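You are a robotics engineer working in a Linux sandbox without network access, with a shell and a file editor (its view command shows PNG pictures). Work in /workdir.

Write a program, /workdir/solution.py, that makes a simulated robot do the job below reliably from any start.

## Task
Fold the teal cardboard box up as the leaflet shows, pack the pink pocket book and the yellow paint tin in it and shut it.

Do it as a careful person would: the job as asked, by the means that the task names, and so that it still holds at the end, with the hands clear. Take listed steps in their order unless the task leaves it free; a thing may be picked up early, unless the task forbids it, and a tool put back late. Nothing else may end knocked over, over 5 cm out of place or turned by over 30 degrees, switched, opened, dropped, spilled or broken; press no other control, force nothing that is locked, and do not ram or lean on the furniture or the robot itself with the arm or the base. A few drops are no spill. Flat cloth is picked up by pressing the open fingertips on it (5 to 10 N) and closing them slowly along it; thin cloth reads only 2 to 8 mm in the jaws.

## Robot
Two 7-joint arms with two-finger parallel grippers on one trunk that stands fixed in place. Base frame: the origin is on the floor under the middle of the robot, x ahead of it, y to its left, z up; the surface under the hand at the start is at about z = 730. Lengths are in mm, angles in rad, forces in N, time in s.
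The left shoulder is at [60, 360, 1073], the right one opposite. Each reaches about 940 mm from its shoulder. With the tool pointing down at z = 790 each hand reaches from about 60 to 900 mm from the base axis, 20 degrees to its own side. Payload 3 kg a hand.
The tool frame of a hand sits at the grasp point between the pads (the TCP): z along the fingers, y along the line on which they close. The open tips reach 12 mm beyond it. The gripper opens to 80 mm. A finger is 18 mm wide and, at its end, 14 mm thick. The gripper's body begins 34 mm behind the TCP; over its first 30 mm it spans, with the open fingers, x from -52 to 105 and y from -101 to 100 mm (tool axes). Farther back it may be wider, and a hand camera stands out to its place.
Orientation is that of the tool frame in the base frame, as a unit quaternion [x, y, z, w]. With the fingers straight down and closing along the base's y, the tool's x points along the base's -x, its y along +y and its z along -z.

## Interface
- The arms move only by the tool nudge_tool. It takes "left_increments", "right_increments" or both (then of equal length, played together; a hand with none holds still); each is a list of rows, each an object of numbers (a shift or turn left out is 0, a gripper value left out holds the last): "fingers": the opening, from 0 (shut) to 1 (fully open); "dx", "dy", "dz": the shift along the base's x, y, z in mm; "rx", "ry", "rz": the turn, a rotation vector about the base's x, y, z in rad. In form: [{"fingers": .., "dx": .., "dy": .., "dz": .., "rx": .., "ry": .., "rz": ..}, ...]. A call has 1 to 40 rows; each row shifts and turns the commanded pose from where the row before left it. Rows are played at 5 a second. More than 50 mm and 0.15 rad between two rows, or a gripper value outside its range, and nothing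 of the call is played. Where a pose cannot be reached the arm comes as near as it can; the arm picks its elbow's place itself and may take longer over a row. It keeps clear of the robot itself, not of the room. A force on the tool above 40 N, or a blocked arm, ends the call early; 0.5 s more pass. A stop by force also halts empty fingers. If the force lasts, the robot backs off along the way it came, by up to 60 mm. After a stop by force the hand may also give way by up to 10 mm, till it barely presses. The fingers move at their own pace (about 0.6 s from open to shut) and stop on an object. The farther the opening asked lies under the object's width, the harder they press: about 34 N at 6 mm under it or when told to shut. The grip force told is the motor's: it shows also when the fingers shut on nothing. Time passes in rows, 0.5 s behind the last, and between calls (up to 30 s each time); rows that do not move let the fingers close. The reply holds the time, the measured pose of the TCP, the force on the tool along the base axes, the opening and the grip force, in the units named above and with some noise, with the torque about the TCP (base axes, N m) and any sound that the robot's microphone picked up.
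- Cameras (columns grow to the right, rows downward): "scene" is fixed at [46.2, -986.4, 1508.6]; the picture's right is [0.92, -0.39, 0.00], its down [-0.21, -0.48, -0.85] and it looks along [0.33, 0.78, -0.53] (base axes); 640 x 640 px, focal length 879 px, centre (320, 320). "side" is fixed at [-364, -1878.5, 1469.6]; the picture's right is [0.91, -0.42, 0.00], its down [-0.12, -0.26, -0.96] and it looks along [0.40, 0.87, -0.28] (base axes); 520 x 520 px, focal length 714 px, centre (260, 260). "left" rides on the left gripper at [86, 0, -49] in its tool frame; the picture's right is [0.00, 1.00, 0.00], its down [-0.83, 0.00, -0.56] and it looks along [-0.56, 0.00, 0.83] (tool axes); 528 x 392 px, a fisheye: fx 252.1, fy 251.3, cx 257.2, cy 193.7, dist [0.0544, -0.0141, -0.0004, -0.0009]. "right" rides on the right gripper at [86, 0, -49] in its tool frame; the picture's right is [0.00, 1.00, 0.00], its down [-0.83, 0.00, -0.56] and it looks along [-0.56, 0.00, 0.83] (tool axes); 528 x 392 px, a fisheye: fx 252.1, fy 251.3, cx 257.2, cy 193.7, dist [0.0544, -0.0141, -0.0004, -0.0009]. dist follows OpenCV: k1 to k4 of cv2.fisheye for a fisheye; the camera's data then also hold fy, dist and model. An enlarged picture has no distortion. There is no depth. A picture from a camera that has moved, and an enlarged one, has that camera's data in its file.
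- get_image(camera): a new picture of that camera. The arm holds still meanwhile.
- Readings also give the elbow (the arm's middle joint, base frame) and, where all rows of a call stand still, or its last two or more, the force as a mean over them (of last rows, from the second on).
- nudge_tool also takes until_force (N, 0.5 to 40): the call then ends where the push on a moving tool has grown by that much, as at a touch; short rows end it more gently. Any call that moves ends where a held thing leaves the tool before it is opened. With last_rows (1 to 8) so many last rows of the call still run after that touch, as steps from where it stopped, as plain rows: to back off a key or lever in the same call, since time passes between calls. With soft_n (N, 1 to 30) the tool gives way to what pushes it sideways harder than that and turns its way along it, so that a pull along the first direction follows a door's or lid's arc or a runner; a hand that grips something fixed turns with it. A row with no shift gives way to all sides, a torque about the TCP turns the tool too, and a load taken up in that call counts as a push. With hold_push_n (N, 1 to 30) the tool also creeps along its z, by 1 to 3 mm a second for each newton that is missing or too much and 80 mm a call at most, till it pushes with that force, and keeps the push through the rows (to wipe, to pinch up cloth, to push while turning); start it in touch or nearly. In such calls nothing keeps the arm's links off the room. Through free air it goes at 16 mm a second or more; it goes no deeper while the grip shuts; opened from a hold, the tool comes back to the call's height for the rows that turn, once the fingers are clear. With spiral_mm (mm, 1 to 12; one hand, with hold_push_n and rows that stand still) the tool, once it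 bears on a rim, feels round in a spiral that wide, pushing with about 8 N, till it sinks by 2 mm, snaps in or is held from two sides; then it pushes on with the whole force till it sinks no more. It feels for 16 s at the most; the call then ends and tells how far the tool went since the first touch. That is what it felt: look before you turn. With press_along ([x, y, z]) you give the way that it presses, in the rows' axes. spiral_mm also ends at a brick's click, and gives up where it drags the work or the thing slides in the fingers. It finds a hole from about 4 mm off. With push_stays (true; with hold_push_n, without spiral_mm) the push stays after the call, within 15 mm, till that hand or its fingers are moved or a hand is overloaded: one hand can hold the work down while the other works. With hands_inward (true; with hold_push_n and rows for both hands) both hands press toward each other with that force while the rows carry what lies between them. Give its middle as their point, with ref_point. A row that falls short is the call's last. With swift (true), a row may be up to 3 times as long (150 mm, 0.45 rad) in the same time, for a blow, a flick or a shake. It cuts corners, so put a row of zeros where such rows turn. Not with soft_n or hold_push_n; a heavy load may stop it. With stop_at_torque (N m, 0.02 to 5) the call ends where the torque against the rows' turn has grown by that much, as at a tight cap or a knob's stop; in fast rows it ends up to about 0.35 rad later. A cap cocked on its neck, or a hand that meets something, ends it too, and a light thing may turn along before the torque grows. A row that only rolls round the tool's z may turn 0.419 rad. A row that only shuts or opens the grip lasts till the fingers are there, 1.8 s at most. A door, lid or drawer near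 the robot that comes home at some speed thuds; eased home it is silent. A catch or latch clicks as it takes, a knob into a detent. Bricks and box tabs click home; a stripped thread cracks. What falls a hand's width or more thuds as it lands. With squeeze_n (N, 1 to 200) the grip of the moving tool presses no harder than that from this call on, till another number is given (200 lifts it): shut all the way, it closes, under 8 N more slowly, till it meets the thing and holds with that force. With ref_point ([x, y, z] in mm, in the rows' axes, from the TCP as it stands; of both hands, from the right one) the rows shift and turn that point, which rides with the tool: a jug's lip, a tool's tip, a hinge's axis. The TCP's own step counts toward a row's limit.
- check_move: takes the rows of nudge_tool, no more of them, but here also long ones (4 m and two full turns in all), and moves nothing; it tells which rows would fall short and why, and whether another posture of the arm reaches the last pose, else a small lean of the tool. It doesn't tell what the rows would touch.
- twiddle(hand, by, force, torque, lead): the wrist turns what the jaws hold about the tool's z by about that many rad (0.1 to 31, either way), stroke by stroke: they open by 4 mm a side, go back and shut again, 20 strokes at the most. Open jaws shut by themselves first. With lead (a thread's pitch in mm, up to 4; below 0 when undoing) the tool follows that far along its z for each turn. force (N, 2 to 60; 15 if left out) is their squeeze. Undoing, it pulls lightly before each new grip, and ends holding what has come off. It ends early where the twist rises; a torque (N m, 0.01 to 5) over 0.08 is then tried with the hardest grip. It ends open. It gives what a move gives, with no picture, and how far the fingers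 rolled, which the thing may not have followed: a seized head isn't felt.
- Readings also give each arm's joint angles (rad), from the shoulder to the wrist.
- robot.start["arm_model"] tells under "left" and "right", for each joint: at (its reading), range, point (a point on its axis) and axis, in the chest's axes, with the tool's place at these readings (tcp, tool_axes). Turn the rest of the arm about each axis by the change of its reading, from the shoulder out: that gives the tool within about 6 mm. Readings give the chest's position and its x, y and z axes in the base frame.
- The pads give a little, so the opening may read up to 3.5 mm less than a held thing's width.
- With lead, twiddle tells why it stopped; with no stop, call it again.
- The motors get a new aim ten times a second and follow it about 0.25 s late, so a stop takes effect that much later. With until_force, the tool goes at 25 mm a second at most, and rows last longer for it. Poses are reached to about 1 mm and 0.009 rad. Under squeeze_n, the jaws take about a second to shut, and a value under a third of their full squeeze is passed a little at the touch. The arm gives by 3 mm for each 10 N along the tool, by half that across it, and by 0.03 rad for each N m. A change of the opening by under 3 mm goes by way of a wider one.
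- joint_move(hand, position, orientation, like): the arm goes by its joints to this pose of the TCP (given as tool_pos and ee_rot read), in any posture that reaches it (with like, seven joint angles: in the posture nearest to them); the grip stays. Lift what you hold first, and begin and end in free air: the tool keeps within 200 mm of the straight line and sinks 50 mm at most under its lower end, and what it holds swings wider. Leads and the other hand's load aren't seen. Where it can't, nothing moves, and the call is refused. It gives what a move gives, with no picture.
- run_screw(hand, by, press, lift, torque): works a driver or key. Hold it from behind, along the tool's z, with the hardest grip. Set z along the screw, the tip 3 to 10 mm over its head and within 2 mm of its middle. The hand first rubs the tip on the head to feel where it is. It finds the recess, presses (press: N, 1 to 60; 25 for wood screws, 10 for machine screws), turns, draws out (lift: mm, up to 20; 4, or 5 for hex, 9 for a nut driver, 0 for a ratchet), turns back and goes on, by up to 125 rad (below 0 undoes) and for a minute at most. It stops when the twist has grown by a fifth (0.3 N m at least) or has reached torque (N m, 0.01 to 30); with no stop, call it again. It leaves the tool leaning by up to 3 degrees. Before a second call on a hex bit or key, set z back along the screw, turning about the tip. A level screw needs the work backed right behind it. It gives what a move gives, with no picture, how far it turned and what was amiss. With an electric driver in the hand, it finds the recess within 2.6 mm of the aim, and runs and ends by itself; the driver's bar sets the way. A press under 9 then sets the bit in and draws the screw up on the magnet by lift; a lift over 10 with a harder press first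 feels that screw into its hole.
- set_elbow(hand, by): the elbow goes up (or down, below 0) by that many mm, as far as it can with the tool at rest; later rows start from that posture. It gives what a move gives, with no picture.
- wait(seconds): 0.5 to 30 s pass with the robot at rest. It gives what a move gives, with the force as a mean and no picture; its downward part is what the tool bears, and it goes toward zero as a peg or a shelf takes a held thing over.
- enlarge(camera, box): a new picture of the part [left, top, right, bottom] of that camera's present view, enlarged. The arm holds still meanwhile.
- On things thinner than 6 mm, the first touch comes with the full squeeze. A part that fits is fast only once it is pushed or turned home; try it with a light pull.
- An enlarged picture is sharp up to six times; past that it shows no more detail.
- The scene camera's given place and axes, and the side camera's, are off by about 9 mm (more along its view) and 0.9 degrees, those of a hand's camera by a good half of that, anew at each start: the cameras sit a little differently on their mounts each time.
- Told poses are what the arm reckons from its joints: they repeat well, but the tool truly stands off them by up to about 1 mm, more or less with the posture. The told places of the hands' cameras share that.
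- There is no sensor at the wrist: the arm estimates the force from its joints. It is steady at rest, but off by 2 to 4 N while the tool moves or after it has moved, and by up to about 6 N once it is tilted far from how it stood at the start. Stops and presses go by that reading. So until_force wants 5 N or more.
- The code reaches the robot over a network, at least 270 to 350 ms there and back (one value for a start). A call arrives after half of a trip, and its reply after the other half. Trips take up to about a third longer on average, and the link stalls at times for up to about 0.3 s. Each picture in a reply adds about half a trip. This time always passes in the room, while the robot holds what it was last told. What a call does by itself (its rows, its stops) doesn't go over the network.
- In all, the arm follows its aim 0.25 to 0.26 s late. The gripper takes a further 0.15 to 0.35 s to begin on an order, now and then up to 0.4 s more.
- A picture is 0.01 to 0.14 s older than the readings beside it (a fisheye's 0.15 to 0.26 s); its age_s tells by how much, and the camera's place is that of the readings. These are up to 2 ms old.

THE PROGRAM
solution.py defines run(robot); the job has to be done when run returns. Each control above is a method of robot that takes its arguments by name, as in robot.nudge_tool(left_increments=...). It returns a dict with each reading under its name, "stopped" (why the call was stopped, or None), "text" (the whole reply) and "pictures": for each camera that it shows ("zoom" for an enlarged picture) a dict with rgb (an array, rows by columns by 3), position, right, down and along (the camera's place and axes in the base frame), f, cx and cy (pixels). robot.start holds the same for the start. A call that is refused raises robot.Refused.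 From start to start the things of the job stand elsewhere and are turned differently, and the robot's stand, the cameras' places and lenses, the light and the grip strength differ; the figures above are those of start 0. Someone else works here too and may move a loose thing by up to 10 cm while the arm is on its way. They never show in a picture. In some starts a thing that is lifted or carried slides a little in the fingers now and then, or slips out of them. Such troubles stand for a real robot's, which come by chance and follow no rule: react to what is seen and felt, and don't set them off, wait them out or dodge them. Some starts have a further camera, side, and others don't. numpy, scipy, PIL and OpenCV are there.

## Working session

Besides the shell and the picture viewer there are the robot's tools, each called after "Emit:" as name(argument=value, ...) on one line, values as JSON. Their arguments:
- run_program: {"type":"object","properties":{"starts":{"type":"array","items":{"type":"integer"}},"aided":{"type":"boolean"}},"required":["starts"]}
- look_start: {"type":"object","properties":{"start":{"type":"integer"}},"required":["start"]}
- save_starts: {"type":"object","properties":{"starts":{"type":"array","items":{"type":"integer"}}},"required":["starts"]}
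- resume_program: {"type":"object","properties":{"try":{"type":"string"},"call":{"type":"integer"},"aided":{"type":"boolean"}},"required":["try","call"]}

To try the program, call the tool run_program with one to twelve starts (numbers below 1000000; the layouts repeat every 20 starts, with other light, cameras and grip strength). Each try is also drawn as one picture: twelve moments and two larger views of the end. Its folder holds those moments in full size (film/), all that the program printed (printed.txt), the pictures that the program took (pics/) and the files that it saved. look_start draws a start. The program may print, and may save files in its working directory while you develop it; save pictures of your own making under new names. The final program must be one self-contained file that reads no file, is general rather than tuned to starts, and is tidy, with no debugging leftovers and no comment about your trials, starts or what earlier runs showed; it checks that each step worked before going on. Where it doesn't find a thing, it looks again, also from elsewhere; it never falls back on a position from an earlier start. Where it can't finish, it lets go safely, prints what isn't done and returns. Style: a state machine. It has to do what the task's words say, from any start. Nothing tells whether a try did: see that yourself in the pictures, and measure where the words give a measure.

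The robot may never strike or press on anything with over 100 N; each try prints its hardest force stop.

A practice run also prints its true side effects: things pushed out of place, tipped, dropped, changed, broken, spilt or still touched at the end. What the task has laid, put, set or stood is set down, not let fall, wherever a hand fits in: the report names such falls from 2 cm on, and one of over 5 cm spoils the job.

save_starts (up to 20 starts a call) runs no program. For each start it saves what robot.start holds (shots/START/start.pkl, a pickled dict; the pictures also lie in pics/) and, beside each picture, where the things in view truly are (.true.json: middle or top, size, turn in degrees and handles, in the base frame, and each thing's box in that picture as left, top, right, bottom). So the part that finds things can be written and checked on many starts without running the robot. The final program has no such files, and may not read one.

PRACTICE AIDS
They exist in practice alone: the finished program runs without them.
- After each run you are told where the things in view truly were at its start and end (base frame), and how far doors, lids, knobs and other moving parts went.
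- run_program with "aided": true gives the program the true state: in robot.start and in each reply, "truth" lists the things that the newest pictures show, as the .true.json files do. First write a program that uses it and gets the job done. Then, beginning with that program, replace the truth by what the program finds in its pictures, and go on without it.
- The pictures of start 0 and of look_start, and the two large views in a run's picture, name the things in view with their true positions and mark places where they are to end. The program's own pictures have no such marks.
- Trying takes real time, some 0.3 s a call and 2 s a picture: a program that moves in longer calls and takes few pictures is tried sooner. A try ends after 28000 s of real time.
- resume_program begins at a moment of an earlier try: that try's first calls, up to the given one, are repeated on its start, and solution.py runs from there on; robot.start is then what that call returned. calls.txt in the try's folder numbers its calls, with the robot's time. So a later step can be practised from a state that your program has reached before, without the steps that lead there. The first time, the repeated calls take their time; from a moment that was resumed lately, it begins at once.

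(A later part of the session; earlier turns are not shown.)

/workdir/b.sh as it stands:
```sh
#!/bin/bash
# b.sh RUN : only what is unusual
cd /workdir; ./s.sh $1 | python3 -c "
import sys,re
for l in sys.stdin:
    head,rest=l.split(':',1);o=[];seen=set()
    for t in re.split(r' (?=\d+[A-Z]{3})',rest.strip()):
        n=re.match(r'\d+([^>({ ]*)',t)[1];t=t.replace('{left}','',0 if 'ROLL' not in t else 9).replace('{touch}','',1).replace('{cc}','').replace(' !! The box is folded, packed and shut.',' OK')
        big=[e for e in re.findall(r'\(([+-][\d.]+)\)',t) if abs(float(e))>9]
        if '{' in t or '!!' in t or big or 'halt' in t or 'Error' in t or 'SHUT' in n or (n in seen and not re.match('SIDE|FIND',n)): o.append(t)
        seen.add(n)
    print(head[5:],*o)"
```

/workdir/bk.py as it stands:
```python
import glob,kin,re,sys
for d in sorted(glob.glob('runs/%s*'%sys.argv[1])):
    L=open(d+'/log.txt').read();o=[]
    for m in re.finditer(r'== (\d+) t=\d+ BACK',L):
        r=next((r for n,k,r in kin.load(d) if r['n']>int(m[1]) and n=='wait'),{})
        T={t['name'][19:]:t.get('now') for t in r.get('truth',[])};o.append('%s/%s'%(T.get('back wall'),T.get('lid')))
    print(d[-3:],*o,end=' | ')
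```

Emit:
run_program(starts=[83,86,89,90], aided=true)

```text
start 83: the program ran to its end; ended at 926 s after 368 calls; force stops 0; side effects: none; picture: runs/091_start83/film.png
truly, at the start (base frame, mm): teal cardboard box middle [470.0, 57.0, 731.0], turned -166.0 degrees; pink pocket book middle [351.0, 377.0, 740.0], turned 121.0 degrees; teal cardboard box inside top [470.0, 56.0, 733.0], turned -166.0 degrees; yellow paint tin middle [537.0, 371.0, 739.0], turned 111.0 degrees; box leaflet middle [742.0, 148.0, 863.0], turned -94.0 degrees; teal cardboard box left back ear middle [596.0, -15.0, 731.0], turned to 0.0 degrees (shut 90.0, open 0.0); teal cardboard box left side middle [572.0, 82.0, 731.0], turned to -0.0 degrees (shut 90.0, open 0.0); teal cardboard box left lid wing middle [609.0, -114.0, 731.0], turned to 0.0 degrees (shut 90.0, open 0.0); teal cardboard box back wall middle [493.0, -41.0, 731.0], turned to -0.0 degrees (shut 90.0, open 0.0); teal cardboard box lid middle [516.0, -134.0, 731.0], turned to 0.0 degrees (shut 90.0, open 0.0); teal cardboard box left front ear middle [548.0, 182.0, 731.0], turned to -0.0 degrees (shut 90.0, open 0.0); teal cardboard box inner wall middle [433.0, 208.0, 731.0], turned to 0.0 degrees (shut 90.0, open 0.0); teal cardboard box lid flap middle [537.0, -222.0, 731.0], turned to 0.0 degrees (shut 90.0, open 0.0); teal cardboard box front wall middle [446.0, 155.0, 731.0], turned to -0.0 degrees (shut 90.0, open 0.0); teal cardboard box wall top middle [439.0, 182.0, 731.0], turned to -0.0 degrees (shut 90.0, open 0.0); teal cardboard box right back ear middle [391.0, -65.0, 731.0], turned to 0.0 degrees (shut 90.0, open 0.0)
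truly, at the end (base frame, mm): teal cardboard box middle [398.0, 53.0, 731.0], turned -180.0 degrees; pink pocket book middle [397.0, 83.0, 743.0], turned -180.0 degrees; teal cardboard box inside top [398.0, 51.0, 733.0], turned -180.0 degrees; yellow paint tin middle [398.0, 10.0, 742.0], turned -180.0 degrees; teal cardboard box wall top middle [397.0, 126.0, 780.0], turned to 88.3 degrees (shut 90.0, open 0.0); teal cardboard box left front ear middle [450.0, 126.0, 756.0], turned to 89.6 degrees (shut 90.0, open 0.0); teal cardboard box front wall middle [397.0, 129.0, 756.0], turned to 89.4 degrees (shut 90.0, open 0.0); teal cardboard box inner wall middle [397.0, 122.0, 756.0], turned to 90.9 degrees (shut 90.0, open 0.0); teal cardboard box left lid wing middle [474.0, 49.0, 759.0], turned to 93.4 degrees (shut 90.0, open 0.0); teal cardboard box lid flap middle [397.0, 118.0, 756.0], turned to 85.8 degrees (shut 90.0, open 0.0); teal cardboard box left side middle [479.0, 53.0, 756.0], turned to 89.5 degrees (shut 90.0, open 0.0); teal cardboard box lid middle [398.0, 46.0, 777.0], turned to 93.9 degrees (shut 90.0, open 0.0); teal cardboard box left back ear middle [453.0, -20.0, 756.0], turned to 89.4 degrees (shut 90.0, open 0.0); teal cardboard box right front ear middle [345.0, 126.0, 756.0], turned to 89.6 degrees (shut 90.0, open 0.0); teal cardboard box back wall middle [398.0, -25.0, 756.0], turned to 87.7 degrees (shut 90.0, open 0.0); teal cardboard box right lid wing middle [321.0, 48.0, 759.0], turned to 91.8 degrees (shut 90.0, open 0.0)
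truly, parts that move: teal cardboard box left back ear turns from 90 (shut) to 0 (open) degrees: 0 at the start, -19.4 to 90.1 on the way, 89.4 at the end; teal cardboard box left side turns from 90 (shut) to 0 (open) degrees: -0 at the start, -0 to 144.7 on the way, 89.5 at the end; teal cardboard box left lid wing turns from 90 (shut) to 0 (open) degrees: 0 at the start, 0 to 158.3 on the way, 93.4 at the end; teal cardboard box back wall turns from 90 (shut) to 0 (open) degrees: -0 at the start, -0.1 to 90.5 on the way, 87.7 at the end; teal cardboard box lid turns from 90 (shut) to 0 (open) degrees: 0 at the start, -0.1 to 93.9 on the way, 93.9 at the end; teal cardboard box left front ear turns from 90 (shut) to 0 (open) degrees: -0 at the start, -19 to 90.7 on the way, 89.6 at the end; teal cardboard box inner wall turns from 90 (shut) to 0 (open) degrees: 0 at the start, -1.5 to 108.5 on the way, 90.9 at the end; teal cardboard box lid flap turns from 90 (shut) to 0 (open) degrees: 0 at the start, 0 to 133.6 on the way, 85.8 at the end

start 86: the program ran to its end; ended at 535 s after 235 calls; force stops 0; side effects: none; picture: runs/091_start86/film.png
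truly, at the start (base frame, mm): teal cardboard box middle [429.0, -12.0, 731.0], turned 5.0 degrees; pink pocket book middle [390.0, 406.0, 740.0], turned 140.0 degrees; teal cardboard box inside top [429.0, -10.0, 733.0], turned 5.0 degrees; yellow paint tin middle [521.0, 395.0, 739.0], turned -83.0 degrees; teal cardboard box lid flap middle [404.0, 274.0, 731.0], turned to 0.0 degrees (shut 90.0, open 0.0); teal cardboard box front wall middle [438.0, -113.0, 731.0], turned to -0.0 degrees (shut 90.0, open 0.0); teal cardboard box left side middle [324.0, -21.0, 731.0], turned to -0.0 degrees (shut 90.0, open 0.0); teal cardboard box wall top middle [440.0, -140.0, 731.0], turned to -0.0 degrees (shut 90.0, open 0.0); teal cardboard box left front ear middle [333.0, -124.0, 731.0], turned to -0.0 degrees (shut 90.0, open 0.0); teal cardboard box back wall middle [420.0, 88.0, 731.0], turned to -0.0 degrees (shut 90.0, open 0.0); teal cardboard box right side middle [534.0, -3.0, 731.0], turned to -0.0 degrees (shut 90.0, open 0.0); teal cardboard box inner wall middle [443.0, -167.0, 731.0], turned to 0.0 degrees (shut 90.0, open 0.0); teal cardboard box left back ear middle [315.0, 78.0, 731.0], turned to 0.0 degrees (shut 90.0, open 0.0); teal cardboard box right front ear middle [543.0, -105.0, 731.0], turned to -0.0 degrees (shut 90.0, open 0.0); teal cardboard box lid middle [412.0, 183.0, 731.0], turned to 0.0 degrees (shut 90.0, open 0.0); teal cardboard box right back ear middle [525.0, 97.0, 731.0], turned to 0.0 degrees (shut 90.0, open 0.0)
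truly, at the end (base frame, mm): teal cardboard box middle [359.0, -52.0, 731.0], turned 0.0 degrees; pink pocket book middle [390.0, 406.0, 740.0], turned 140.0 degrees; teal cardboard box inside top [359.0, -50.0, 733.0], turned 0.0 degrees; yellow paint tin middle [521.0, 395.0, 739.0], turned -83.0 degrees; teal cardboard box right lid wing middle [453.0, 116.0, 815.0], turned to 0.3 degrees (shut 90.0, open 0.0); teal cardboard box lid flap middle [358.0, 172.0, 880.0], turned to 21.2 degrees (shut 90.0, open 0.0); teal cardboard box lid middle [358.0, 113.0, 812.0], turned to 4.0 degrees (shut 90.0, open 0.0); teal cardboard box wall top middle [360.0, -125.0, 780.0], turned to 87.5 degrees (shut 90.0, open 0.0); teal cardboard box right side middle [441.0, -51.0, 756.0], turned to 89.1 degrees (shut 90.0, open 0.0); teal cardboard box front wall middle [360.0, -129.0, 756.0], turned to 89.4 degrees (shut 90.0, open 0.0); teal cardboard box inner wall middle [360.0, -122.0, 756.0], turned to 91.6 degrees (shut 90.0, open 0.0); teal cardboard box right back ear middle [414.0, 24.0, 756.0], turned to 86.1 degrees (shut 90.0, open 0.0); teal cardboard box back wall middle [359.0, 43.0, 747.0], turned to 40.2 degrees (shut 90.0, open 0.0); teal cardboard box left front ear middle [307.0, -126.0, 756.0], turned to 89.6 degrees (shut 90.0, open 0.0); teal cardboard box left lid wing middle [263.0, 114.0, 815.0], turned to 0.4 degrees (shut 90.0, open 0.0); box leaflet middle [724.0, 101.0, 863.0], turned -90.0 degrees
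truly, parts that move: teal cardboard box lid flap turns from 90 (shut) to 0 (open) degrees: 0 at the start, 0 to 47.1 on the way, 21.2 at the end; teal cardboard box front wall turns from 90 (shut) to 0 (open) degrees: -0 at the start, -0 to 90.5 on the way, 89.4 at the end; teal cardboard box left side turns from 90 (shut) to 0 (open) degrees: -0 at the start, -0 to 143.2 on the way, 89.1 at the end; teal cardboard box wall top turns from 90 (shut) to 0 (open) degrees: -0 at the start, -0 to 97.4 on the way, 87.5 at the end; teal cardboard box left front ear turns from 90 (shut) to 0 (open) degrees: -0 at the start, -14.6 to 90.8 on the way, 89.6 at the end; teal cardboard box back wall turns from 90 (shut) to 0 (open) degrees: -0 at the start, -0.7 to 90.5 on the way, 40.2 at the end; teal cardboard box right side turns from 90 (shut) to 0 (open) degrees: -0 at the start, -0 to 145.1 on the way, 89.1 at the end; teal cardboard box inner wall turns from 90 (shut) to 0 (open) degrees: 0 at the start, -1.5 to 108.2 on the way, 91.6 at the end

start 89: the program ran to its end; ended at 566 s after 250 calls; force stops 0; side effects: none; picture: runs/091_start89/film.png
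truly, at the start (base frame, mm): teal cardboard box middle [587.0, 21.0, 731.0], turned 134.0 degrees; pink pocket book middle [443.0, 374.0, 740.0], turned -128.0 degrees; teal cardboard box inside top [586.0, 20.0, 733.0], turned 134.0 degrees; yellow paint tin middle [608.0, 332.0, 739.0], turned 35.0 degrees; teal cardboard box back wall middle [514.0, -49.0, 731.0], turned to -0.0 degrees (shut 90.0, open 0.0); teal cardboard box lid middle [446.0, -115.0, 731.0], turned to 0.0 degrees (shut 90.0, open 0.0); teal cardboard box right back ear middle [442.0, 28.0, 731.0], turned to 0.0 degrees (shut 90.0, open 0.0); teal cardboard box right lid wing middle [377.0, -48.0, 731.0], turned to 0.0 degrees (shut 90.0, open 0.0); teal cardboard box left back ear middle [588.0, -125.0, 731.0], turned to 0.0 degrees (shut 90.0, open 0.0); teal cardboard box left lid wing middle [509.0, -186.0, 731.0], turned to 0.0 degrees (shut 90.0, open 0.0); teal cardboard box lid flap middle [380.0, -178.0, 731.0], turned to 0.0 degrees (shut 90.0, open 0.0); teal cardboard box right side middle [514.0, 97.0, 731.0], turned to 0.0 degrees (shut 90.0, open 0.0); teal cardboard box left side middle [660.0, -55.0, 731.0], turned to -0.0 degrees (shut 90.0, open 0.0); teal cardboard box front wall middle [660.0, 91.0, 731.0], turned to -0.0 degrees (shut 90.0, open 0.0); teal cardboard box right front ear middle [588.0, 168.0, 731.0], turned to -0.0 degrees (shut 90.0, open 0.0); teal cardboard box wall top middle [680.0, 110.0, 731.0], turned to -0.0 degrees (shut 90.0, open 0.0)
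truly, at the end (base frame, mm): teal cardboard box middle [484.0, 53.0, 731.0], turned -179.0 degrees; pink pocket book middle [443.0, 374.0, 740.0], turned -128.0 degrees; teal cardboard box inside top [485.0, 51.0, 733.0], turned -179.0 degrees; yellow paint tin middle [608.0, 332.0, 739.0], turned 35.0 degrees; teal cardboard box lid flap middle [489.0, -171.0, 881.0], turned to 20.9 degrees (shut 90.0, open 0.0); teal cardboard box lid middle [488.0, -112.0, 813.0], turned to 3.7 degrees (shut 90.0, open 0.0); teal cardboard box left lid wing middle [583.0, -112.0, 815.0], turned to 0.3 degrees (shut 90.0, open 0.0); teal cardboard box right lid wing middle [393.0, -116.0, 815.0], turned to 0.3 degrees (shut 90.0, open 0.0); teal cardboard box wall top middle [483.0, 126.0, 780.0], turned to 87.1 degrees (shut 90.0, open 0.0); teal cardboard box front wall middle [483.0, 129.0, 756.0], turned to 89.4 degrees (shut 90.0, open 0.0); teal cardboard box inner wall middle [483.0, 122.0, 756.0], turned to 92.0 degrees (shut 90.0, open 0.0); teal cardboard box left front ear middle [536.0, 127.0, 756.0], turned to 89.6 degrees (shut 90.0, open 0.0); teal cardboard box right front ear middle [430.0, 125.0, 756.0], turned to 89.6 degrees (shut 90.0, open 0.0); teal cardboard box back wall middle [486.0, -42.0, 747.0], turned to 40.7 degrees (shut 90.0, open 0.0); teal cardboard box left side middle [566.0, 54.0, 756.0], turned to 89.1 degrees (shut 90.0, open 0.0); teal cardboard box right side middle [403.0, 51.0, 756.0], turned to 89.1 degrees (shut 90.0, open 0.0)
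truly, parts that move: teal cardboard box back wall turns from 90 (shut) to 0 (open) degrees: -0 at the start, -0.2 to 90.5 on the way, 40.7 at the end; teal cardboard box lid turns from 90 (shut) to 0 (open) degrees: 0 at the start, -0.1 to 16.4 on the way, 3.7 at the end; teal cardboard box right back ear turns from 90 (shut) to 0 (open) degrees: 0 at the start, -14.7 to 86.5 on the way, 85.6 at the end; teal cardboard box right lid wing turns from 90 (shut) to 0 (open) degrees: 0 at the start, 0 to 0.3 on the way, 0.3 at the end; teal cardboard box left back ear turns from 90 (shut) to 0 (open) degrees: 0 at the start, -15.9 to 90 on the way, 86 at the end; teal cardboard box left lid wing turns from 90 (shut) to 0 (open) degrees: 0 at the start, 0 to 0.3 on the way, 0.3 at the end; teal cardboard box lid flap turns from 90 (shut) to 0 (open) degrees: 0 at the start, 0 to 46.6 on the way, 20.9 at the end; teal cardboard box right side turns from 90 (shut) to 0 (open) degrees: 0 at the start, 0 to 143.1 on the way, 89.1 at the end

start 90: the program ran to its end; ended at 992 s after 389 calls; force stops 3, the hardest at 40 N; side effects: none; picture: runs/091_start90/film.png
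truly, at the start (base frame, mm): teal cardboard box middle [473.0, 3.0, 731.0], turned 16.0 degrees; pink pocket book middle [328.0, 425.0, 740.0], turned -173.0 degrees; teal cardboard box inside top [472.0, 5.0, 733.0], turned 16.0 degrees; yellow paint tin middle [672.0, 416.0, 739.0], turned 107.0 degrees; teal cardboard box front wall middle [501.0, -93.0, 731.0], turned to -0.0 degrees (shut 90.0, open 0.0); teal cardboard box wall top middle [509.0, -120.0, 731.0], turned to -0.0 degrees (shut 90.0, open 0.0); teal cardboard box inner wall middle [517.0, -146.0, 731.0], turned to 0.0 degrees (shut 90.0, open 0.0); teal cardboard box left front ear middle [401.0, -125.0, 731.0], turned to -0.0 degrees (shut 90.0, open 0.0); teal cardboard box left side middle [371.0, -27.0, 731.0], turned to -0.0 degrees (shut 90.0, open 0.0); teal cardboard box right front ear middle [603.0, -65.0, 731.0], turned to -0.0 degrees (shut 90.0, open 0.0); teal cardboard box right side middle [574.0, 33.0, 731.0], turned to -0.0 degrees (shut 90.0, open 0.0); teal cardboard box back wall middle [444.0, 100.0, 731.0], turned to -0.0 degrees (shut 90.0, open 0.0); teal cardboard box left back ear middle [343.0, 69.0, 731.0], turned to 0.0 degrees (shut 90.0, open 0.0); box leaflet middle [731.0, 35.0, 863.0], turned -94.0 degrees; teal cardboard box right back ear middle [546.0, 129.0, 731.0], turned to 0.0 degrees (shut 90.0, open 0.0); teal cardboard box lid flap middle [391.0, 279.0, 731.0], turned to 0.0 degrees (shut 90.0, open 0.0)
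truly, at the end (base frame, mm): teal cardboard box middle [405.0, -54.0, 731.0], turned 0.0 degrees; pink pocket book middle [406.0, -83.0, 743.0], turned -180.0 degrees; teal cardboard box inside top [405.0, -53.0, 733.0], turned 0.0 degrees; yellow paint tin middle [406.0, -10.0, 742.0], turned -180.0 degrees; teal cardboard box wall top middle [405.0, -128.0, 780.0], turned to 88.5 degrees (shut 90.0, open 0.0); teal cardboard box right front ear middle [458.0, -128.0, 756.0], turned to 89.6 degrees (shut 90.0, open 0.0); teal cardboard box front wall middle [405.0, -131.0, 756.0], turned to 89.4 degrees (shut 90.0, open 0.0); teal cardboard box inner wall middle [405.0, -124.0, 756.0], turned to 90.6 degrees (shut 90.0, open 0.0); teal cardboard box lid flap middle [405.0, -120.0, 757.0], turned to 85.8 degrees (shut 90.0, open 0.0); teal cardboard box right lid wing middle [481.0, -50.0, 759.0], turned to 93.6 degrees (shut 90.0, open 0.0); teal cardboard box right side middle [487.0, -54.0, 756.0], turned to 89.5 degrees (shut 90.0, open 0.0); teal cardboard box lid middle [405.0, -47.0, 778.0], turned to 93.9 degrees (shut 90.0, open 0.0); teal cardboard box right back ear middle [460.0, 19.0, 756.0], turned to 89.4 degrees (shut 90.0, open 0.0); teal cardboard box left front ear middle [353.0, -128.0, 756.0], turned to 89.6 degrees (shut 90.0, open 0.0); teal cardboard box back wall middle [405.0, 23.0, 756.0], turned to 87.5 degrees (shut 90.0, open 0.0); teal cardboard box left lid wing middle [329.0, -50.0, 759.0], turned to 92.1 degrees (shut 90.0, open 0.0)
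truly, parts that move: teal cardboard box front wall turns from 90 (shut) to 0 (open) degrees: -0 at the start, -0 to 90.5 on the way, 89.4 at the end; teal cardboard box wall top turns from 90 (shut) to 0 (open) degrees: -0 at the start, -0 to 97.8 on the way, 88.5 at the end; teal cardboard box inner wall turns from 90 (shut) to 0 (open) degrees: 0 at the start, -0.6 to 108.1 on the way, 90.6 at the end; teal cardboard box left front ear turns from 90 (shut) to 0 (open) degrees: -0 at the start, -16 to 90.7 on the way, 89.6 at the end; teal cardboard box left side turns from 90 (shut) to 0 (open) degrees: -0 at the start, -0 to 143.5 on the way, 89.5 at the end; teal cardboard box right front ear turns from 90 (shut) to 0 (open) degrees: -0 at the start, -17.8 to 90.7 on the way, 89.6 at the end; teal cardboard box right side turns from 90 (shut) to 0 (open) degrees: -0 at the start, -0 to 144.2 on the way, 89.5 at the end; teal cardboard box back wall turns from 90 (shut) to 0 (open) degrees: -0 at the start, -0.7 to 90.6 on the way, 87.5 at the end
```

```bash
cd /workdir && ./b.sh 091; python3 mg.py 091; python3 bk.py 091
```

```text
091_start83 368 926.1 24PLACE->x396 291PLACE054>x397,y50 345SHUT>ba84,li93,fl79(-6.8),wN96(+4.1),y56(+3.3) OK
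091_start86 235 534.8 197BACK !! stray 650>ba40,li9(+4.9) 211OPEN !! stray 4425 !! Could not lay the lid open: the box seems to have moved>li9(+5.1) 219OPEN !! stray 5900 !! Could not lay the lid open: the box seems to have moved>li9(+5.1) 227OPEN !! stray 6050 !! Could not lay the lid open: the box seems to have moved>li9(+5.1) 235OPEN halted
091_start89 250 565.8 12PLACE- !! Could not see how far the box is folded: it is not where it was 25SURVEY>x524,y28,ya166 31PLACE->x494,ya177 226OPEN !! stray 3975 !! Could not lay the lid open: the box seems to have moved>li9(+5.0) 234OPEN !! stray 3550 !! Could not lay the lid open: the box seems to have moved>li9(+5.4) 242OPEN !! stray 3900 !! Could not lay the lid open: the box seems to have moved>li9(+5.6) 250OPEN halted
091_start90 389 991.7 125ROLL{40N}{40N}{40N}>fr90,y-12 295PLACE054>x405,y-50 334CARRYtin{left} !! Could not carry the paint tin: it slipped out of the fingers 350CARRYtin 366SHUT>ba85,li93,fl79(-6.7),eNb85(-4.7),eFb85(-4.8),y-57(-2.9),ya1(+1.3) OK
091 83 R 240 PLA:s30 SID:g25 ROL:g11 BAC:g18s29 WIN-:g45w78s59 WIN+:g35w77s90 FLA:g18 SHU:w29
091 86 L 189 PLA:g5 SID:g23 ROL:g12s26 BAC:g17
091 89 R 336 SID:g24 ROL:g11 BAC:g28s26
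091 90 L 240 SID:g25 ROL:g10 BAC:g26 WIN-:g70w80s69 WIN+:g36w78s63 FLA:g17 FIN:g28 CAR:w18
t83 90.5/16.4 | t86 90.5/16.5 | t89 90.5/16.3 | t90 90.5/16.3 | 
```

```bash
cd /workdir && ls && wc -l p/*.py && cat p/h_job.py
```

```text
b.sh
bak
bench.py
bk.py
build.py
c.sh
clear.py
dev.py
ed.py
elb.py
f.sh
gaps.py
kin.py
l.sh
last.sh
m.sh
mg.py
mk.sh
ml.py
mm.sh
mock.py
mont.py
off.py
opt.py
opts.py
p
pics
runs
s.sh
shots
solution.py
src
start0
sw.sh
sw2.py
swivel.py
swlib.py
tmp
   48 p/a_head.py
  115 p/b_box.py
  157 p/c_view.py
  126 p/d_room.py
  209 p/e_arms.py
  262 p/f_fold.py
  123 p/g_pack.py
  473 p/h_job.py
 1513 total


# ---------------------------------------------------------------- the job

class State(Enum):
    SURVEY = 'find the box'
    INSPECT = 'see how far the box is folded'
    PLACE = 'lay the box square'
    SIDE = 'fold a side wall up'
    EAR = 'fold an ear in'
    ROLL = 'fold the front wall over the ears'
    LATCH = 'press the tabs of the front wall home'
    PRISE = 'prise the rim of the lid off the table'
    BACK = 'fold the back wall up'
    OPEN = 'lay the lid open'
    WING = 'fold a wing of the lid up'
    FLAP = 'fold the flap of the lid up'
    FIND = 'pack'
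    SLIDE = 'slide'
    CARRY = 'carry'
    SHUT = 'shut the lid'
    DONE = 'done'


Step = namedtuple('Step', 'state subject', defaults=((),))
ATTEMPTS = {State.SURVEY: 8, State.INSPECT: 60, State.FIND: 25, State.SLIDE: 12, State.CARRY: 8, State.PLACE: 8}
ASIDE = {State.PRISE: 154, State.BACK: 54, State.WING: 154, State.FLAP: 154, State.FIND: 54, State.SHUT: 54}
FRONT_WALL, LID = ('front', 'top', 'inner'), ('back', 'lid')
ROLLED = {'front': 89.5, 'top': 88, 'inner': 91, ('side', NEAR): 89, ('side', FAR): 89,
          ('ear', NEAR, FRONT): 89.5, ('ear', FAR, FRONT): 89.5}
UNROLLED = [dict(zip(FRONT_WALL, (angle, curl, curl))) for angle in range(0, 61, 4) for curl in (0, 20, 40, 55)
            if angle > 36 or not curl]
SPRUNG = [(back, back / 6 + lid) for back in range(0, 55, 3) for lid in (0, 12, 30)]


def describe(step):
    return ' the '.join([step.state.value] + [part.name for part in step.subject if isinstance(part, Item)])


class Job:
    """The state machine. Each state does one step and names the next; INSPECT and FIND check the work."""

    def __init__(self, robot):
        self.arms = Arms(robot)
        self.box = self.table = None
        self.doubted = None         # the box as it was thought to lie when a close look gainsaid that
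        self.outcomes = [{}]        # how the last step may have left the folds, the hoped-for way first
        self.tops = {name: [] for name in PANELS}   # how far each panel has been pushed over
        self.creased = False        # whether the back wall has been seen up; it does not stay so till the lid is shut
        self.spots, self.packed = {}, set()
        self.attempts = Counter()

    def run(self, step=Step(State.SURVEY)):
        while step.state is not State.DONE:
            self.attempts[step] += 1
            if self.attempts[step] > ATTEMPTS.get(step.state, 5):
                return self.give_up(step)
            try:
                step = getattr(self, step.state.name.lower())(*step.subject) or Step(State.INSPECT)
            except (Trouble, self.arms.robot.Refused) as trouble:
                print(f'Could not {describe(step)}: {trouble}. Looking again.')
                step = Step(State.INSPECT if self.box and step.state is not State.INSPECT else State.SURVEY)
        print('The box is folded, packed and shut.')

    def give_up(self, step):
        with suppress(Trouble, self.arms.robot.Refused):
            self.let_go(120)
        steps = [step] + ([rest for rest, done in self.checklist() if not done] if self.box else [])
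        print('Not done:', '; '.join(dict.fromkeys(map(describe, steps))) + '.')

    # ---- looking and deciding

    def let_go(self, height=80):
        """Open hands that pinch, and lift both off the work; if they are hindered, part them."""
        arms = self.arms
        widths = {hand: arms.aimed(hand).width or min(80, arms.measured(hand).width + 22) for hand in (FRONT, BACK)}
        arms.go({hand: [arms.shifted(hand, 0, width=width)] * 4
                 for hand, width in widths.items() if not arms.aimed(hand).width})
        try:
            arms.go({hand: arms.rise(hand, height) for hand in widths if arms.aimed(hand).place[2] < height - 8})
        except Trouble:
            arms.go({hand: [arms.shifted(hand, (0, 30 * hand, 10), 4)] for hand in widths})
            raise

    def stand(self, poses):
        """Bring the hands through free air to these poses, turning each wrist the way its range allows."""
        self.let_go()
        ways = {}
        for hand, pose in poses.items():
            start = self.arms.aimed(hand)
            first, last = (wrap(hand * np.degrees(np.arctan2(axes[1, 0], axes[0, 0])) - 140) + 140
                           for axes in (start.axes, pose.axes))
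            between = pose._replace(place=(start.place + pose.place) / 2, axes=aim(hand * (first + last) / 2))
            ways[hand] = [between, pose] if abs(last - first) > 150 else [pose]
        self.arms.go(ways)

    def headroom(self):
        """How high the box may stand."""
        if self.box and any('back' in outcome for outcome in self.outcomes):
            return 175
        return self.box.corners()[:, 2].max(initial=TABLE_Z + WALL_TOP) - TABLE_Z if self.box else WALL_TOP

    def overlook(self, box):
        """Pictures of the box from above its two ends, near enough not to see a raised flap edge on."""
        self.arms.frame = ROOM
        x, z = max(box['x'], 490), max(170, self.headroom() + 35)
        ys = {hand: np.clip(hand * box['y'] + 204, 60, 150) if self.tops['flap'] else 150 for hand in (RIGHT, LEFT)}
        poses = {hand: Pose(vec(x, hand * y, z), abreast(hand, 0), 80) for hand, y in ys.items()}
        if self.arms.aimed(RIGHT).place[2] > self.arms.aimed(LEFT).place[2] + 150:
            self.stand({LEFT: poses[LEFT]})
        self.stand(poses)
        return self.arms.views()

    def survey(self):
        arms = self.arms
        arms.frame = ROOM
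        x = 330 + 90 * ((self.attempts[Step(State.SURVEY)] - 1) % 2)
        self.stand({hand: Pose(vec(x, 190 * hand, 350), aim(180, 12), 80) for hand in (RIGHT, LEFT)})
        views = arms.views()
        if self.box:
            yaws = self.box['yaw'] + np.arange(-60, 61, 3)
            found = [search_box(views, self.box.changed(outcome), yaws) for outcome in (self.outcomes[0], {})]
        else:
            found = [search_box(views, ROOM, range(-180, 180, 3))]
            self.table = survey_table(views)
        if not (any(found) and self.table):
            raise Trouble('it is not in view')
        box = max((fit_box(views, box, POSE_DOUBT) for box in found if box), key=lambda fit: fit[1])[0]
        self.box = box if self.box else self.calibrate(box, views)
        for item in (BOOK, TIN):
            spots = [spot for view in views if (spot := locate(view, item, self.table))]
            self.spots[item] = max(spots, key=lambda spot: spot.whole, default=None)

    def calibrate(self, box, views):
        """Find how the cameras sit on the hands, from pictures of the flat blank taken far and near."""
        arms = self.arms
        views += self.overlook(box)
        arms.frame = box.changed({'yaw': box['yaw'] - wrap(box['yaw'], 180)})
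        x = min(0, self.table.far - 120 - box['x'])
        arms.go({hand: [Pose(vec(x - 10 + 30 * hand, 90 * hand, 110), abreast(hand), 80)] for hand in (FRONT, BACK)})
        views += arms.views()
        mounts = dict(arms.mounts)
        box, share = fit_box(views, box, POSE_DOUBT, mounts, (16, 12, 7, 4, 2))
        if share < 0.7:
            raise Trouble('the pictures of it do not agree')
        arms.mounts, self.table = mounts, survey_table(views[:4]) or self.table
        return box

    def fold_doubts(self, box):
        """The panels that may have turned in the last step, each with about how far."""
        for name, panel in PANELS.items():
            if box['front'] > 80 and name in ROLLED:
                continue
            if any(name in outcome for outcome in self.outcomes):
                yield name, 3
            elif name[0] == 'ear' and box[panel.parent] > 60 and box[name] < 30:
                yield name, 2
            elif box[name]:
                yield name, 1

    def inspect(self):
        views = self.overlook(self.box)
        hoped = self.box.changed(self.outcomes[0])
        doubt = {**POSE_DOUBT, 'back': 2} if self.creased and hoped['back'] < 15 else POSE_DOUBT
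        box = fit_box(views, hoped, doubt, reaches=(18, 10, 5, 3))[0]
        box = likeliest(views, [self.box.changed({**{name: box[name] for name in doubt}, **outcome})
                                for outcome in self.outcomes])
        box, share = fit_box(views, box, {**POSE_DOUBT, **dict(self.fold_doubts(box))}, reaches=(4, 2))
        if share < 0.3 or self.stray(views, box) > 1100:
            raise Trouble('it is not where it was')
        self.box = self.arms.frame = box
        self.outcomes = [{}]
        self.creased |= box['back'] > 42 - 8 * self.attempts[Step(State.BACK)]
        if box['back'] < 15:
            self.packed = {item for item in self.packed
                           if any((spot := locate(view, item, self.table)) and in_box(spot, box) for view in views)}
        return self.next_step()

    def stands(self, panel, least):
        """Whether the panel rests at that angle; a little less will do for one that was pushed over again."""
        return self.box[panel] > least - 6 * len(self.tops[panel][1:])

    def folds(self):
        """The folding steps in their order, each with whether the box shows it done."""
        box = self.box
        rolled, raised = box['front'] > 80, box['back'] + box['lid'] > 13
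        shutting = raised and self.attempts[Step(State.SHUT)] > 0
        yield Step(State.SIDE, (NEAR,)), rolled or box['side', NEAR] > 30
        yield Step(State.SIDE, (FAR,)), rolled or box['side', FAR] > 65
        for side in (NEAR, FAR):
            begun = any(box['ear', side, end] > 30 for side in (NEAR, FAR) for end in (FRONT, BACK))
            yield Step(State.SIDE, (side,)), rolled or self.stands(('side', side), 76 if begun else 82)
        for side, end in (FAR, FRONT), (FAR, BACK), (NEAR, BACK), (NEAR, FRONT):
            yield Step(State.EAR, (side, end)), (rolled and end == FRONT) or self.stands(('ear', side, end), 78)
        yield Step(State.ROLL), rolled
        yield Step(State.LATCH), rolled and self.attempts[Step(State.LATCH)] > (self.arms.clicks < 2)
        yield Step(State.PRISE), raised or self.creased or box['flap'] > 15
        yield Step(State.BACK), raised or self.creased
        yield Step(State.OPEN), shutting or not raised
        for side in (NEAR, FAR):
            yield Step(State.WING, (side,)), shutting or self.stands(('wing', side), 90.5)
        yield Step(State.FLAP), shutting or self.stands('flap', 70)

    def folded(self):
        return all(done for _, done in self.folds())

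    def checklist(self):
        box = self.box
        if not self.folded():
            for item, spot in self.spots.items():
                yield Step(State.FIND, (item,)), not (spot and in_the_way(item, spot, work_pose(box, self.table)))
        yield from self.folds()
        for item in (BOOK, TIN):
            yield Step(State.FIND, (item,)), item in self.packed
        yield Step(State.SHUT), box['back'] > 74 and box['back'] + box['lid'] > 173

    def next_step(self):
        """The first step that is not done, or the laying of the box for it."""
        box, step = self.box, next((step for step, done in self.checklist() if not done), Step(State.DONE))
        if step.state is State.FIND and not self.folded() or step.state is State.OPEN or box['back'] > 15:
            return step
        lifts = step.state in (State.SIDE, State.WING) and box[(step.state.name.lower(), *step.subject)] < 15
        side, aside = step.subject[0] if lifts else 0, ASIDE.get(step.state)
        least, most = leeway(self.table, side)
        handy = least < box['x'] < most and distance(box, work_pose(box, self.table, side, aside)) < 25
        return step if handy else Step(State.PLACE, (side, aside))

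    def approach(self, poses, left=38, right=34):
        """Bring the hands over the box, splayed that far, and make sure that it has not been moved meanwhile."""
        for hand in poses:
            self.arms.splay(hand, left if self.arms.arm(hand) == 'left' else right)
        self.stand(poses)
        self.confirm()

    def stray(self, views, box):
        return max(stray_card(view, box, self.table) for view in views)

    def confirm(self):
        """Make sure that the box lies where it was seen, more leniently if the last doubt was groundless."""
        views = self.arms.views()
        box, share = fit_box(views, self.box, POSE_DOUBT, reaches=(8, 4))
        leniency = 3 if self.doubted and np.linalg.norm(self.doubted.origin - self.box.origin) < 3 else 1
        moved = max(0.2 / (share + 0.01), distance(box, self.box) / 5, self.stray(views, box) / 800) > leniency
        self.doubted = self.box if moved else None
        if moved:
            raise Trouble('the box seems to have moved')

    def expect(self, names, hoped, others):
        self.outcomes = [dict(zip(names, np.atleast_1d(angles))) for angles in [hoped, *others]]

    def top(self, panel, usual, rest):
        """How far to push a panel over for it to rest at that angle; farther if it fell short before."""
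        short, tops = rest - self.box[panel], self.tops[panel]
        tops.append(min(tops[-1] + short / SPRING_BACK, usual + 8) if tops and short < 20 else usual)
        self.expect([panel], rest, range(-6, 106, 6))
        return tops[-1]

    # ---- folding

    def place(self, side, aside):
        arms, box, goal = self.arms, self.box, work_pose(self.box, self.table, side, aside)
        first, second, twist = (42, 238, 12) if box['front'] > 15 else (-106, 170, 0)
        tips = {FRONT: (Tip(aim(180), AJAR), first), BACK: (Tip(turn(Z, twist) @ abreast(BACK, 8), AJAR), second)}
        self.approach({hand: tip.at((0, y, 80)) for hand, (tip, y) in tips.items()}, 30, 34)
        arms.go({hand: tip.land((0, y, CARD), 4) for hand, (tip, y) in tips.items()})
        shift, angle = box.from_base(goal.origin), box.mirror * (goal['yaw'] - box['yaw'])
        shift += np.clip(shift, -SLACK, SLACK) * X
        arms.go({hand: dragging(arms.aimed(hand), shift / CLING, angle / CLING) for hand in tips})
        self.box = goal

    def crease(self, panel, *splays, **manner):
        """Hold the box down, and raise the panel if it lies flat. Gives its crease and its angle."""
        crease = Crease(self.arms, panel)
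        self.approach(crease.hover(), *splays)
        crease.hold()
        if self.box[panel] > 15:
            return crease, self.box[panel]
        self.expect([panel], 0, range(6, 50, 6))
        if not crease.pick(**manner) and panel != 'front':
            raise Trouble('the finger slid off its edge')
        return crease, 24

    def side(self, side):
        panel = 'side', side
        if self.box[panel] > 15 and self.box['side', -side] > 65:
            crease = Crease(self.arms, panel)
            self.approach({**crease.hover(), -crease.hand: wall_grip(-crease.hand, -side, 62, 32)})
            grip_wall(self.arms, -crease.hand, -side)
            self.arms.go({-crease.hand: [self.arms.shifted(-crease.hand, -4 * Z, 2)]})
            crease.fold(self.box[panel], self.top(panel, 153, 86), 10)
        else:
            crease, start = self.crease(panel)
            self.expect([panel], 46 if side == NEAR else 76, range(0, 90, 6))
            crease.fold(start, *((96, 0) if side == NEAR else (140, 8)))

    def ear(self, side, end):
        poses = {end: ear_finger(side, end, -15, 62, 8), -end: wall_grip(-end, side, 62, 32)}
        self.approach(poses, 35 + 3 * side, 35 - 5 * side)
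        grip_wall(self.arms, -end, side)
        fold_ear(self.arms, side, end, self.top(('ear', side, end), 155, 86))

    def roll(self):
        crease, _ = self.crease('front', 30, 25, top=45, preloads=(3.5, 6))
        self.outcomes = [ROLLED] + UNROLLED
        curl = self.box['top'] + self.box['inner']
        if curl < 70:
            curl_front(self.arms, crease, self.box['front'])
        else:
            recurl_front(self.arms, self.box['front'], curl)
        pinch_front(self.arms)

    def latch(self):
        self.approach({FRONT: Tip(aim(180), 1).at((0, -73, 90))}, 30, 25)
        self.outcomes = [ROLLED] + UNROLLED
        latch_front(self.arms)

    def prise(self):
        self.crease('flap', 30, 38)
        self.expect(['flap'], 20, range(0, 50, 6))

    def steady(self, hover, splays=(26, 31)):
        """Bring the BACK hand to that pose, and hold the box by the top of its front wall with the other."""
        brace = Tip(abreast(FRONT, 18), 78, MIDDLE)
        self.approach({FRONT: brace.at((96, -80, 85)), BACK: hover}, *splays[::self.box.mirror])
        self.arms.go({FRONT: brace.land((96, -75.2, WALL_TOP + 1), 7)})

    def back(self):
        self.steady(rim_finger(0, 238, height=60))
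        self.expect(LID, (42, 7), SPRUNG)
        raise_back(self.arms, self.box['flap'])

    def open(self):
        back, lid = self.box['back'], self.box['lid']
        self.steady(lid_presser(back + 18, lid, 60))
        self.expect(LID, (2.5, 3), SPRUNG)
        lay_lid(self.arms, back, lid)

    def wing(self, side):
        crease, start = self.crease(('wing', side), 37, 31)
        crease.fold(start, self.top(('wing', side), 163, 94), 6)

    def flap(self):
        crease, start = self.crease('flap', 30, 38)
        crease.tip = Tip(aim(180, 6, 6), AJAR).flank(-Y)
        crease.fold(start, self.top('flap', 135, 78), 6)

    def shut(self):
        hover = wing_grip(0, 26, 74) if self.box['back'] < 15 else Pose(vec(18, 290, 210), abreast(BACK, 0), 30)
        self.steady(hover, (35, 33))
        self.expect(LID, (88, 93), [(back, lid) for back in range(0, 91, 4) for lid in (0, 45)]
                    + [(back, lid) for back in (55, 70, 88) for lid in range(30, 91, 3)])
        if self.box['back'] < 15:
            lift_lid(self.arms)
        swing_lid(self.arms)
        tuck_flap(self.arms)

    # ---- packing

    def neighbour(self, item):
        """Points that cover the other item."""
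        other = TIN if item is BOOK else BOOK
        return footprint(other, self.spots[other]) if self.spots[other] else np.empty((0, 3))

    def sight(self, item):
        """Look for the item with the left hand's camera, noting the other item too if it shows."""
        view = self.arms.view(LEFT)
        for thing in (BOOK, TIN):
            spot = locate(view, thing, self.table)
            if spot and np.isfinite(self.box.cast(spot.place + 10 * Z, -Z[None])[0]):
                spot = locate(view, thing, self.table, CARD)
            if thing is item or spot and spot.whole:
                self.spots[thing] = spot
        return self.spots[item]

    def search(self, item):
        """Look down from over the place where the item was last seen, then from over the rest of the table."""
        arms, table, spot = self.arms, self.table, self.spots[item]
        if arms.frame is not ROOM:
            arms.frame = ROOM
            arms.splay(LEFT, -5)
            self.stand({RIGHT: Pose(vec(330, -225, 400), aim(180, 12), 80)})
        places = [(table.near + x, y) for x in (150, 330) for y in (table.left, 150, -50)]
        for attempt in range(9):
            x, y = spot.place[:2] if spot else places[attempt % len(places)]
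            place = vec(max(x, 440), min(y + 60, table.left - 170), self.headroom() + 100)
            self.stand({LEFT: Pose(place + attempt % 3 * vec(35, -10, 15), SIDEWAYS, 80)})
            spot = self.sight(item)
            if spot and spot.whole:
                return spot
        raise Trouble('it is not in view')

    def find(self, item):
        spot = self.search(item)
        if not self.folded():
            return in_the_way(item, spot, work_pose(self.box, self.table)) and Step(State.SLIDE, (item,))
        if in_slot(item, spot, self.box):
            self.packed.add(item)
            return TIN not in self.packed and Step(State.FIND, (TIN,))
        near = in_box(spot, self.box) and not askew(spot, self.box)
        handy = graspable(item, spot, self.box, self.table, self.neighbour(item))
        return Step(State.CARRY if handy and not near else State.SLIDE, (item,))

    def close_in(self, item, tip):
        """Hover over the item and measure it from there. Gives None if it has been moved meanwhile."""
        before = self.spots[item]
        self.stand({LEFT: tip.at(ROOM.from_base(before.place) + 66 * Z, width=80)})
        spot = self.sight(item)
        if spot and not spot.whole and self.attempts[Step(State.FIND, (item,))] > 3:
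            spot = before if gap(spot.place[None], footprint(item, before, -12)) < 8 else None
        stayed = spot and spot.whole and np.linalg.norm(spot.place - before.place) < 12
        return spot if stayed and abs(wrap(spot.yaw - before.yaw, 180)) < 8 else None

    def slide(self, item):
        arms, box, place = self.arms, self.box, self.spots[item].place
        lean, off_wall = np.interp(reach(place), (220, 310), (20, 4)), np.clip(place[1] + 70 - self.table.left, 0, 21)
        tip = Tip(aim(270, lean), AJAR, MIDDLE - off_wall * X).flank(X)
        if spot := self.close_in(item, tip):
            if in_box(spot, box) and self.folded():
                goal = berth(box, (LANDINGS if askew(spot, box) else SLOTS)[item])
            else:
                box = box if self.folded() else work_pose(box, self.table)
                goal = free_spot(item, spot, box, self.table, self.neighbour(item))
            arms.go({LEFT: tip.land(ROOM.from_base(spot.place) + item.height * Z, 4)})
            self.spots[item] = goal
            arms.go({LEFT: dragging(arms.aimed(LEFT), (goal.place - spot.place) / CLING)})
        return Step(State.FIND, (item,))

    def carry(self, item):
        arms, spot = self.arms, self.spots[item]
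        camera = bearing(spot.place, spot.yaw)
        if spot := self.close_in(item, Tip(aim(camera), 0)):
            tip = Tip(aim(camera + wrap(spot.yaw - camera, 180)), 0)
            place, opening = ROOM.from_base(spot.place), item.width + 16
            grip, lifted = place + GRIP_HEIGHT * Z, vec(*place[:2], CARRY_HEIGHT + GRIP_HEIGHT)
            if arms.go({LEFT: [tip.at(grip, 5, opening)]}, until_force=10):
                raise Trouble('a finger came down on something')
            arms.go({LEFT: [tip.at(grip)] * 4})
            if not holds(arms, LEFT, item):
                raise Trouble('it is not between the fingers')
            try:
                arms.go({LEFT: [tip.at(lifted, 12)]})
                self.stow(item)
            except Trouble:
                if holds(arms, LEFT, item):
                    arms.go({LEFT: arms.rise(LEFT, lifted[2] + TIP) + [tip.at(lifted, 25)]})
                    set_down(arms, LEFT, item, tip, place)
                raise
        return Step(State.FIND, (item,))

    def stow(self, item):
        """Set the held item down in the box, and push it on to its place if the fingers had no room there."""
        arms, box = self.arms, self.box
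        tip = Tip(aim(180 + wrap(box['yaw'], 180)), 0)

        def inside(y, height=0):
            return ROOM.from_base(berth(box, y).place) + height * Z

        if holds(arms, LEFT, item):
            arms.go({LEFT: [tip.at(inside(LANDINGS[item], CARRY_HEIGHT + GRIP_HEIGHT - CARD), 25)]})
        if not holds(arms, LEFT, item):
            raise Trouble('it slipped out of the fingers')
        self.confirm()
        set_down(arms, LEFT, item, tip, inside(LANDINGS[item]))
        self.spots[item] = berth(box, SLOTS[item])
        if LANDINGS[item] != SLOTS[item]:
            tip, behind = Tip(tip.axes, AJAR).flank(-box.axes[:, 1]), LANDINGS[item] + item.width / 2 + 8
            arms.go({LEFT: [tip.at(inside(behind, 50), 10), tip.at(inside(behind, GRIP_HEIGHT), 8),
                            tip.at(inside(SLOTS[item] + item.width / 2, GRIP_HEIGHT), 3),
                            tip.at(inside(behind, GRIP_HEIGHT), 10)]})


def run(robot):
    Job(robot).run()
```

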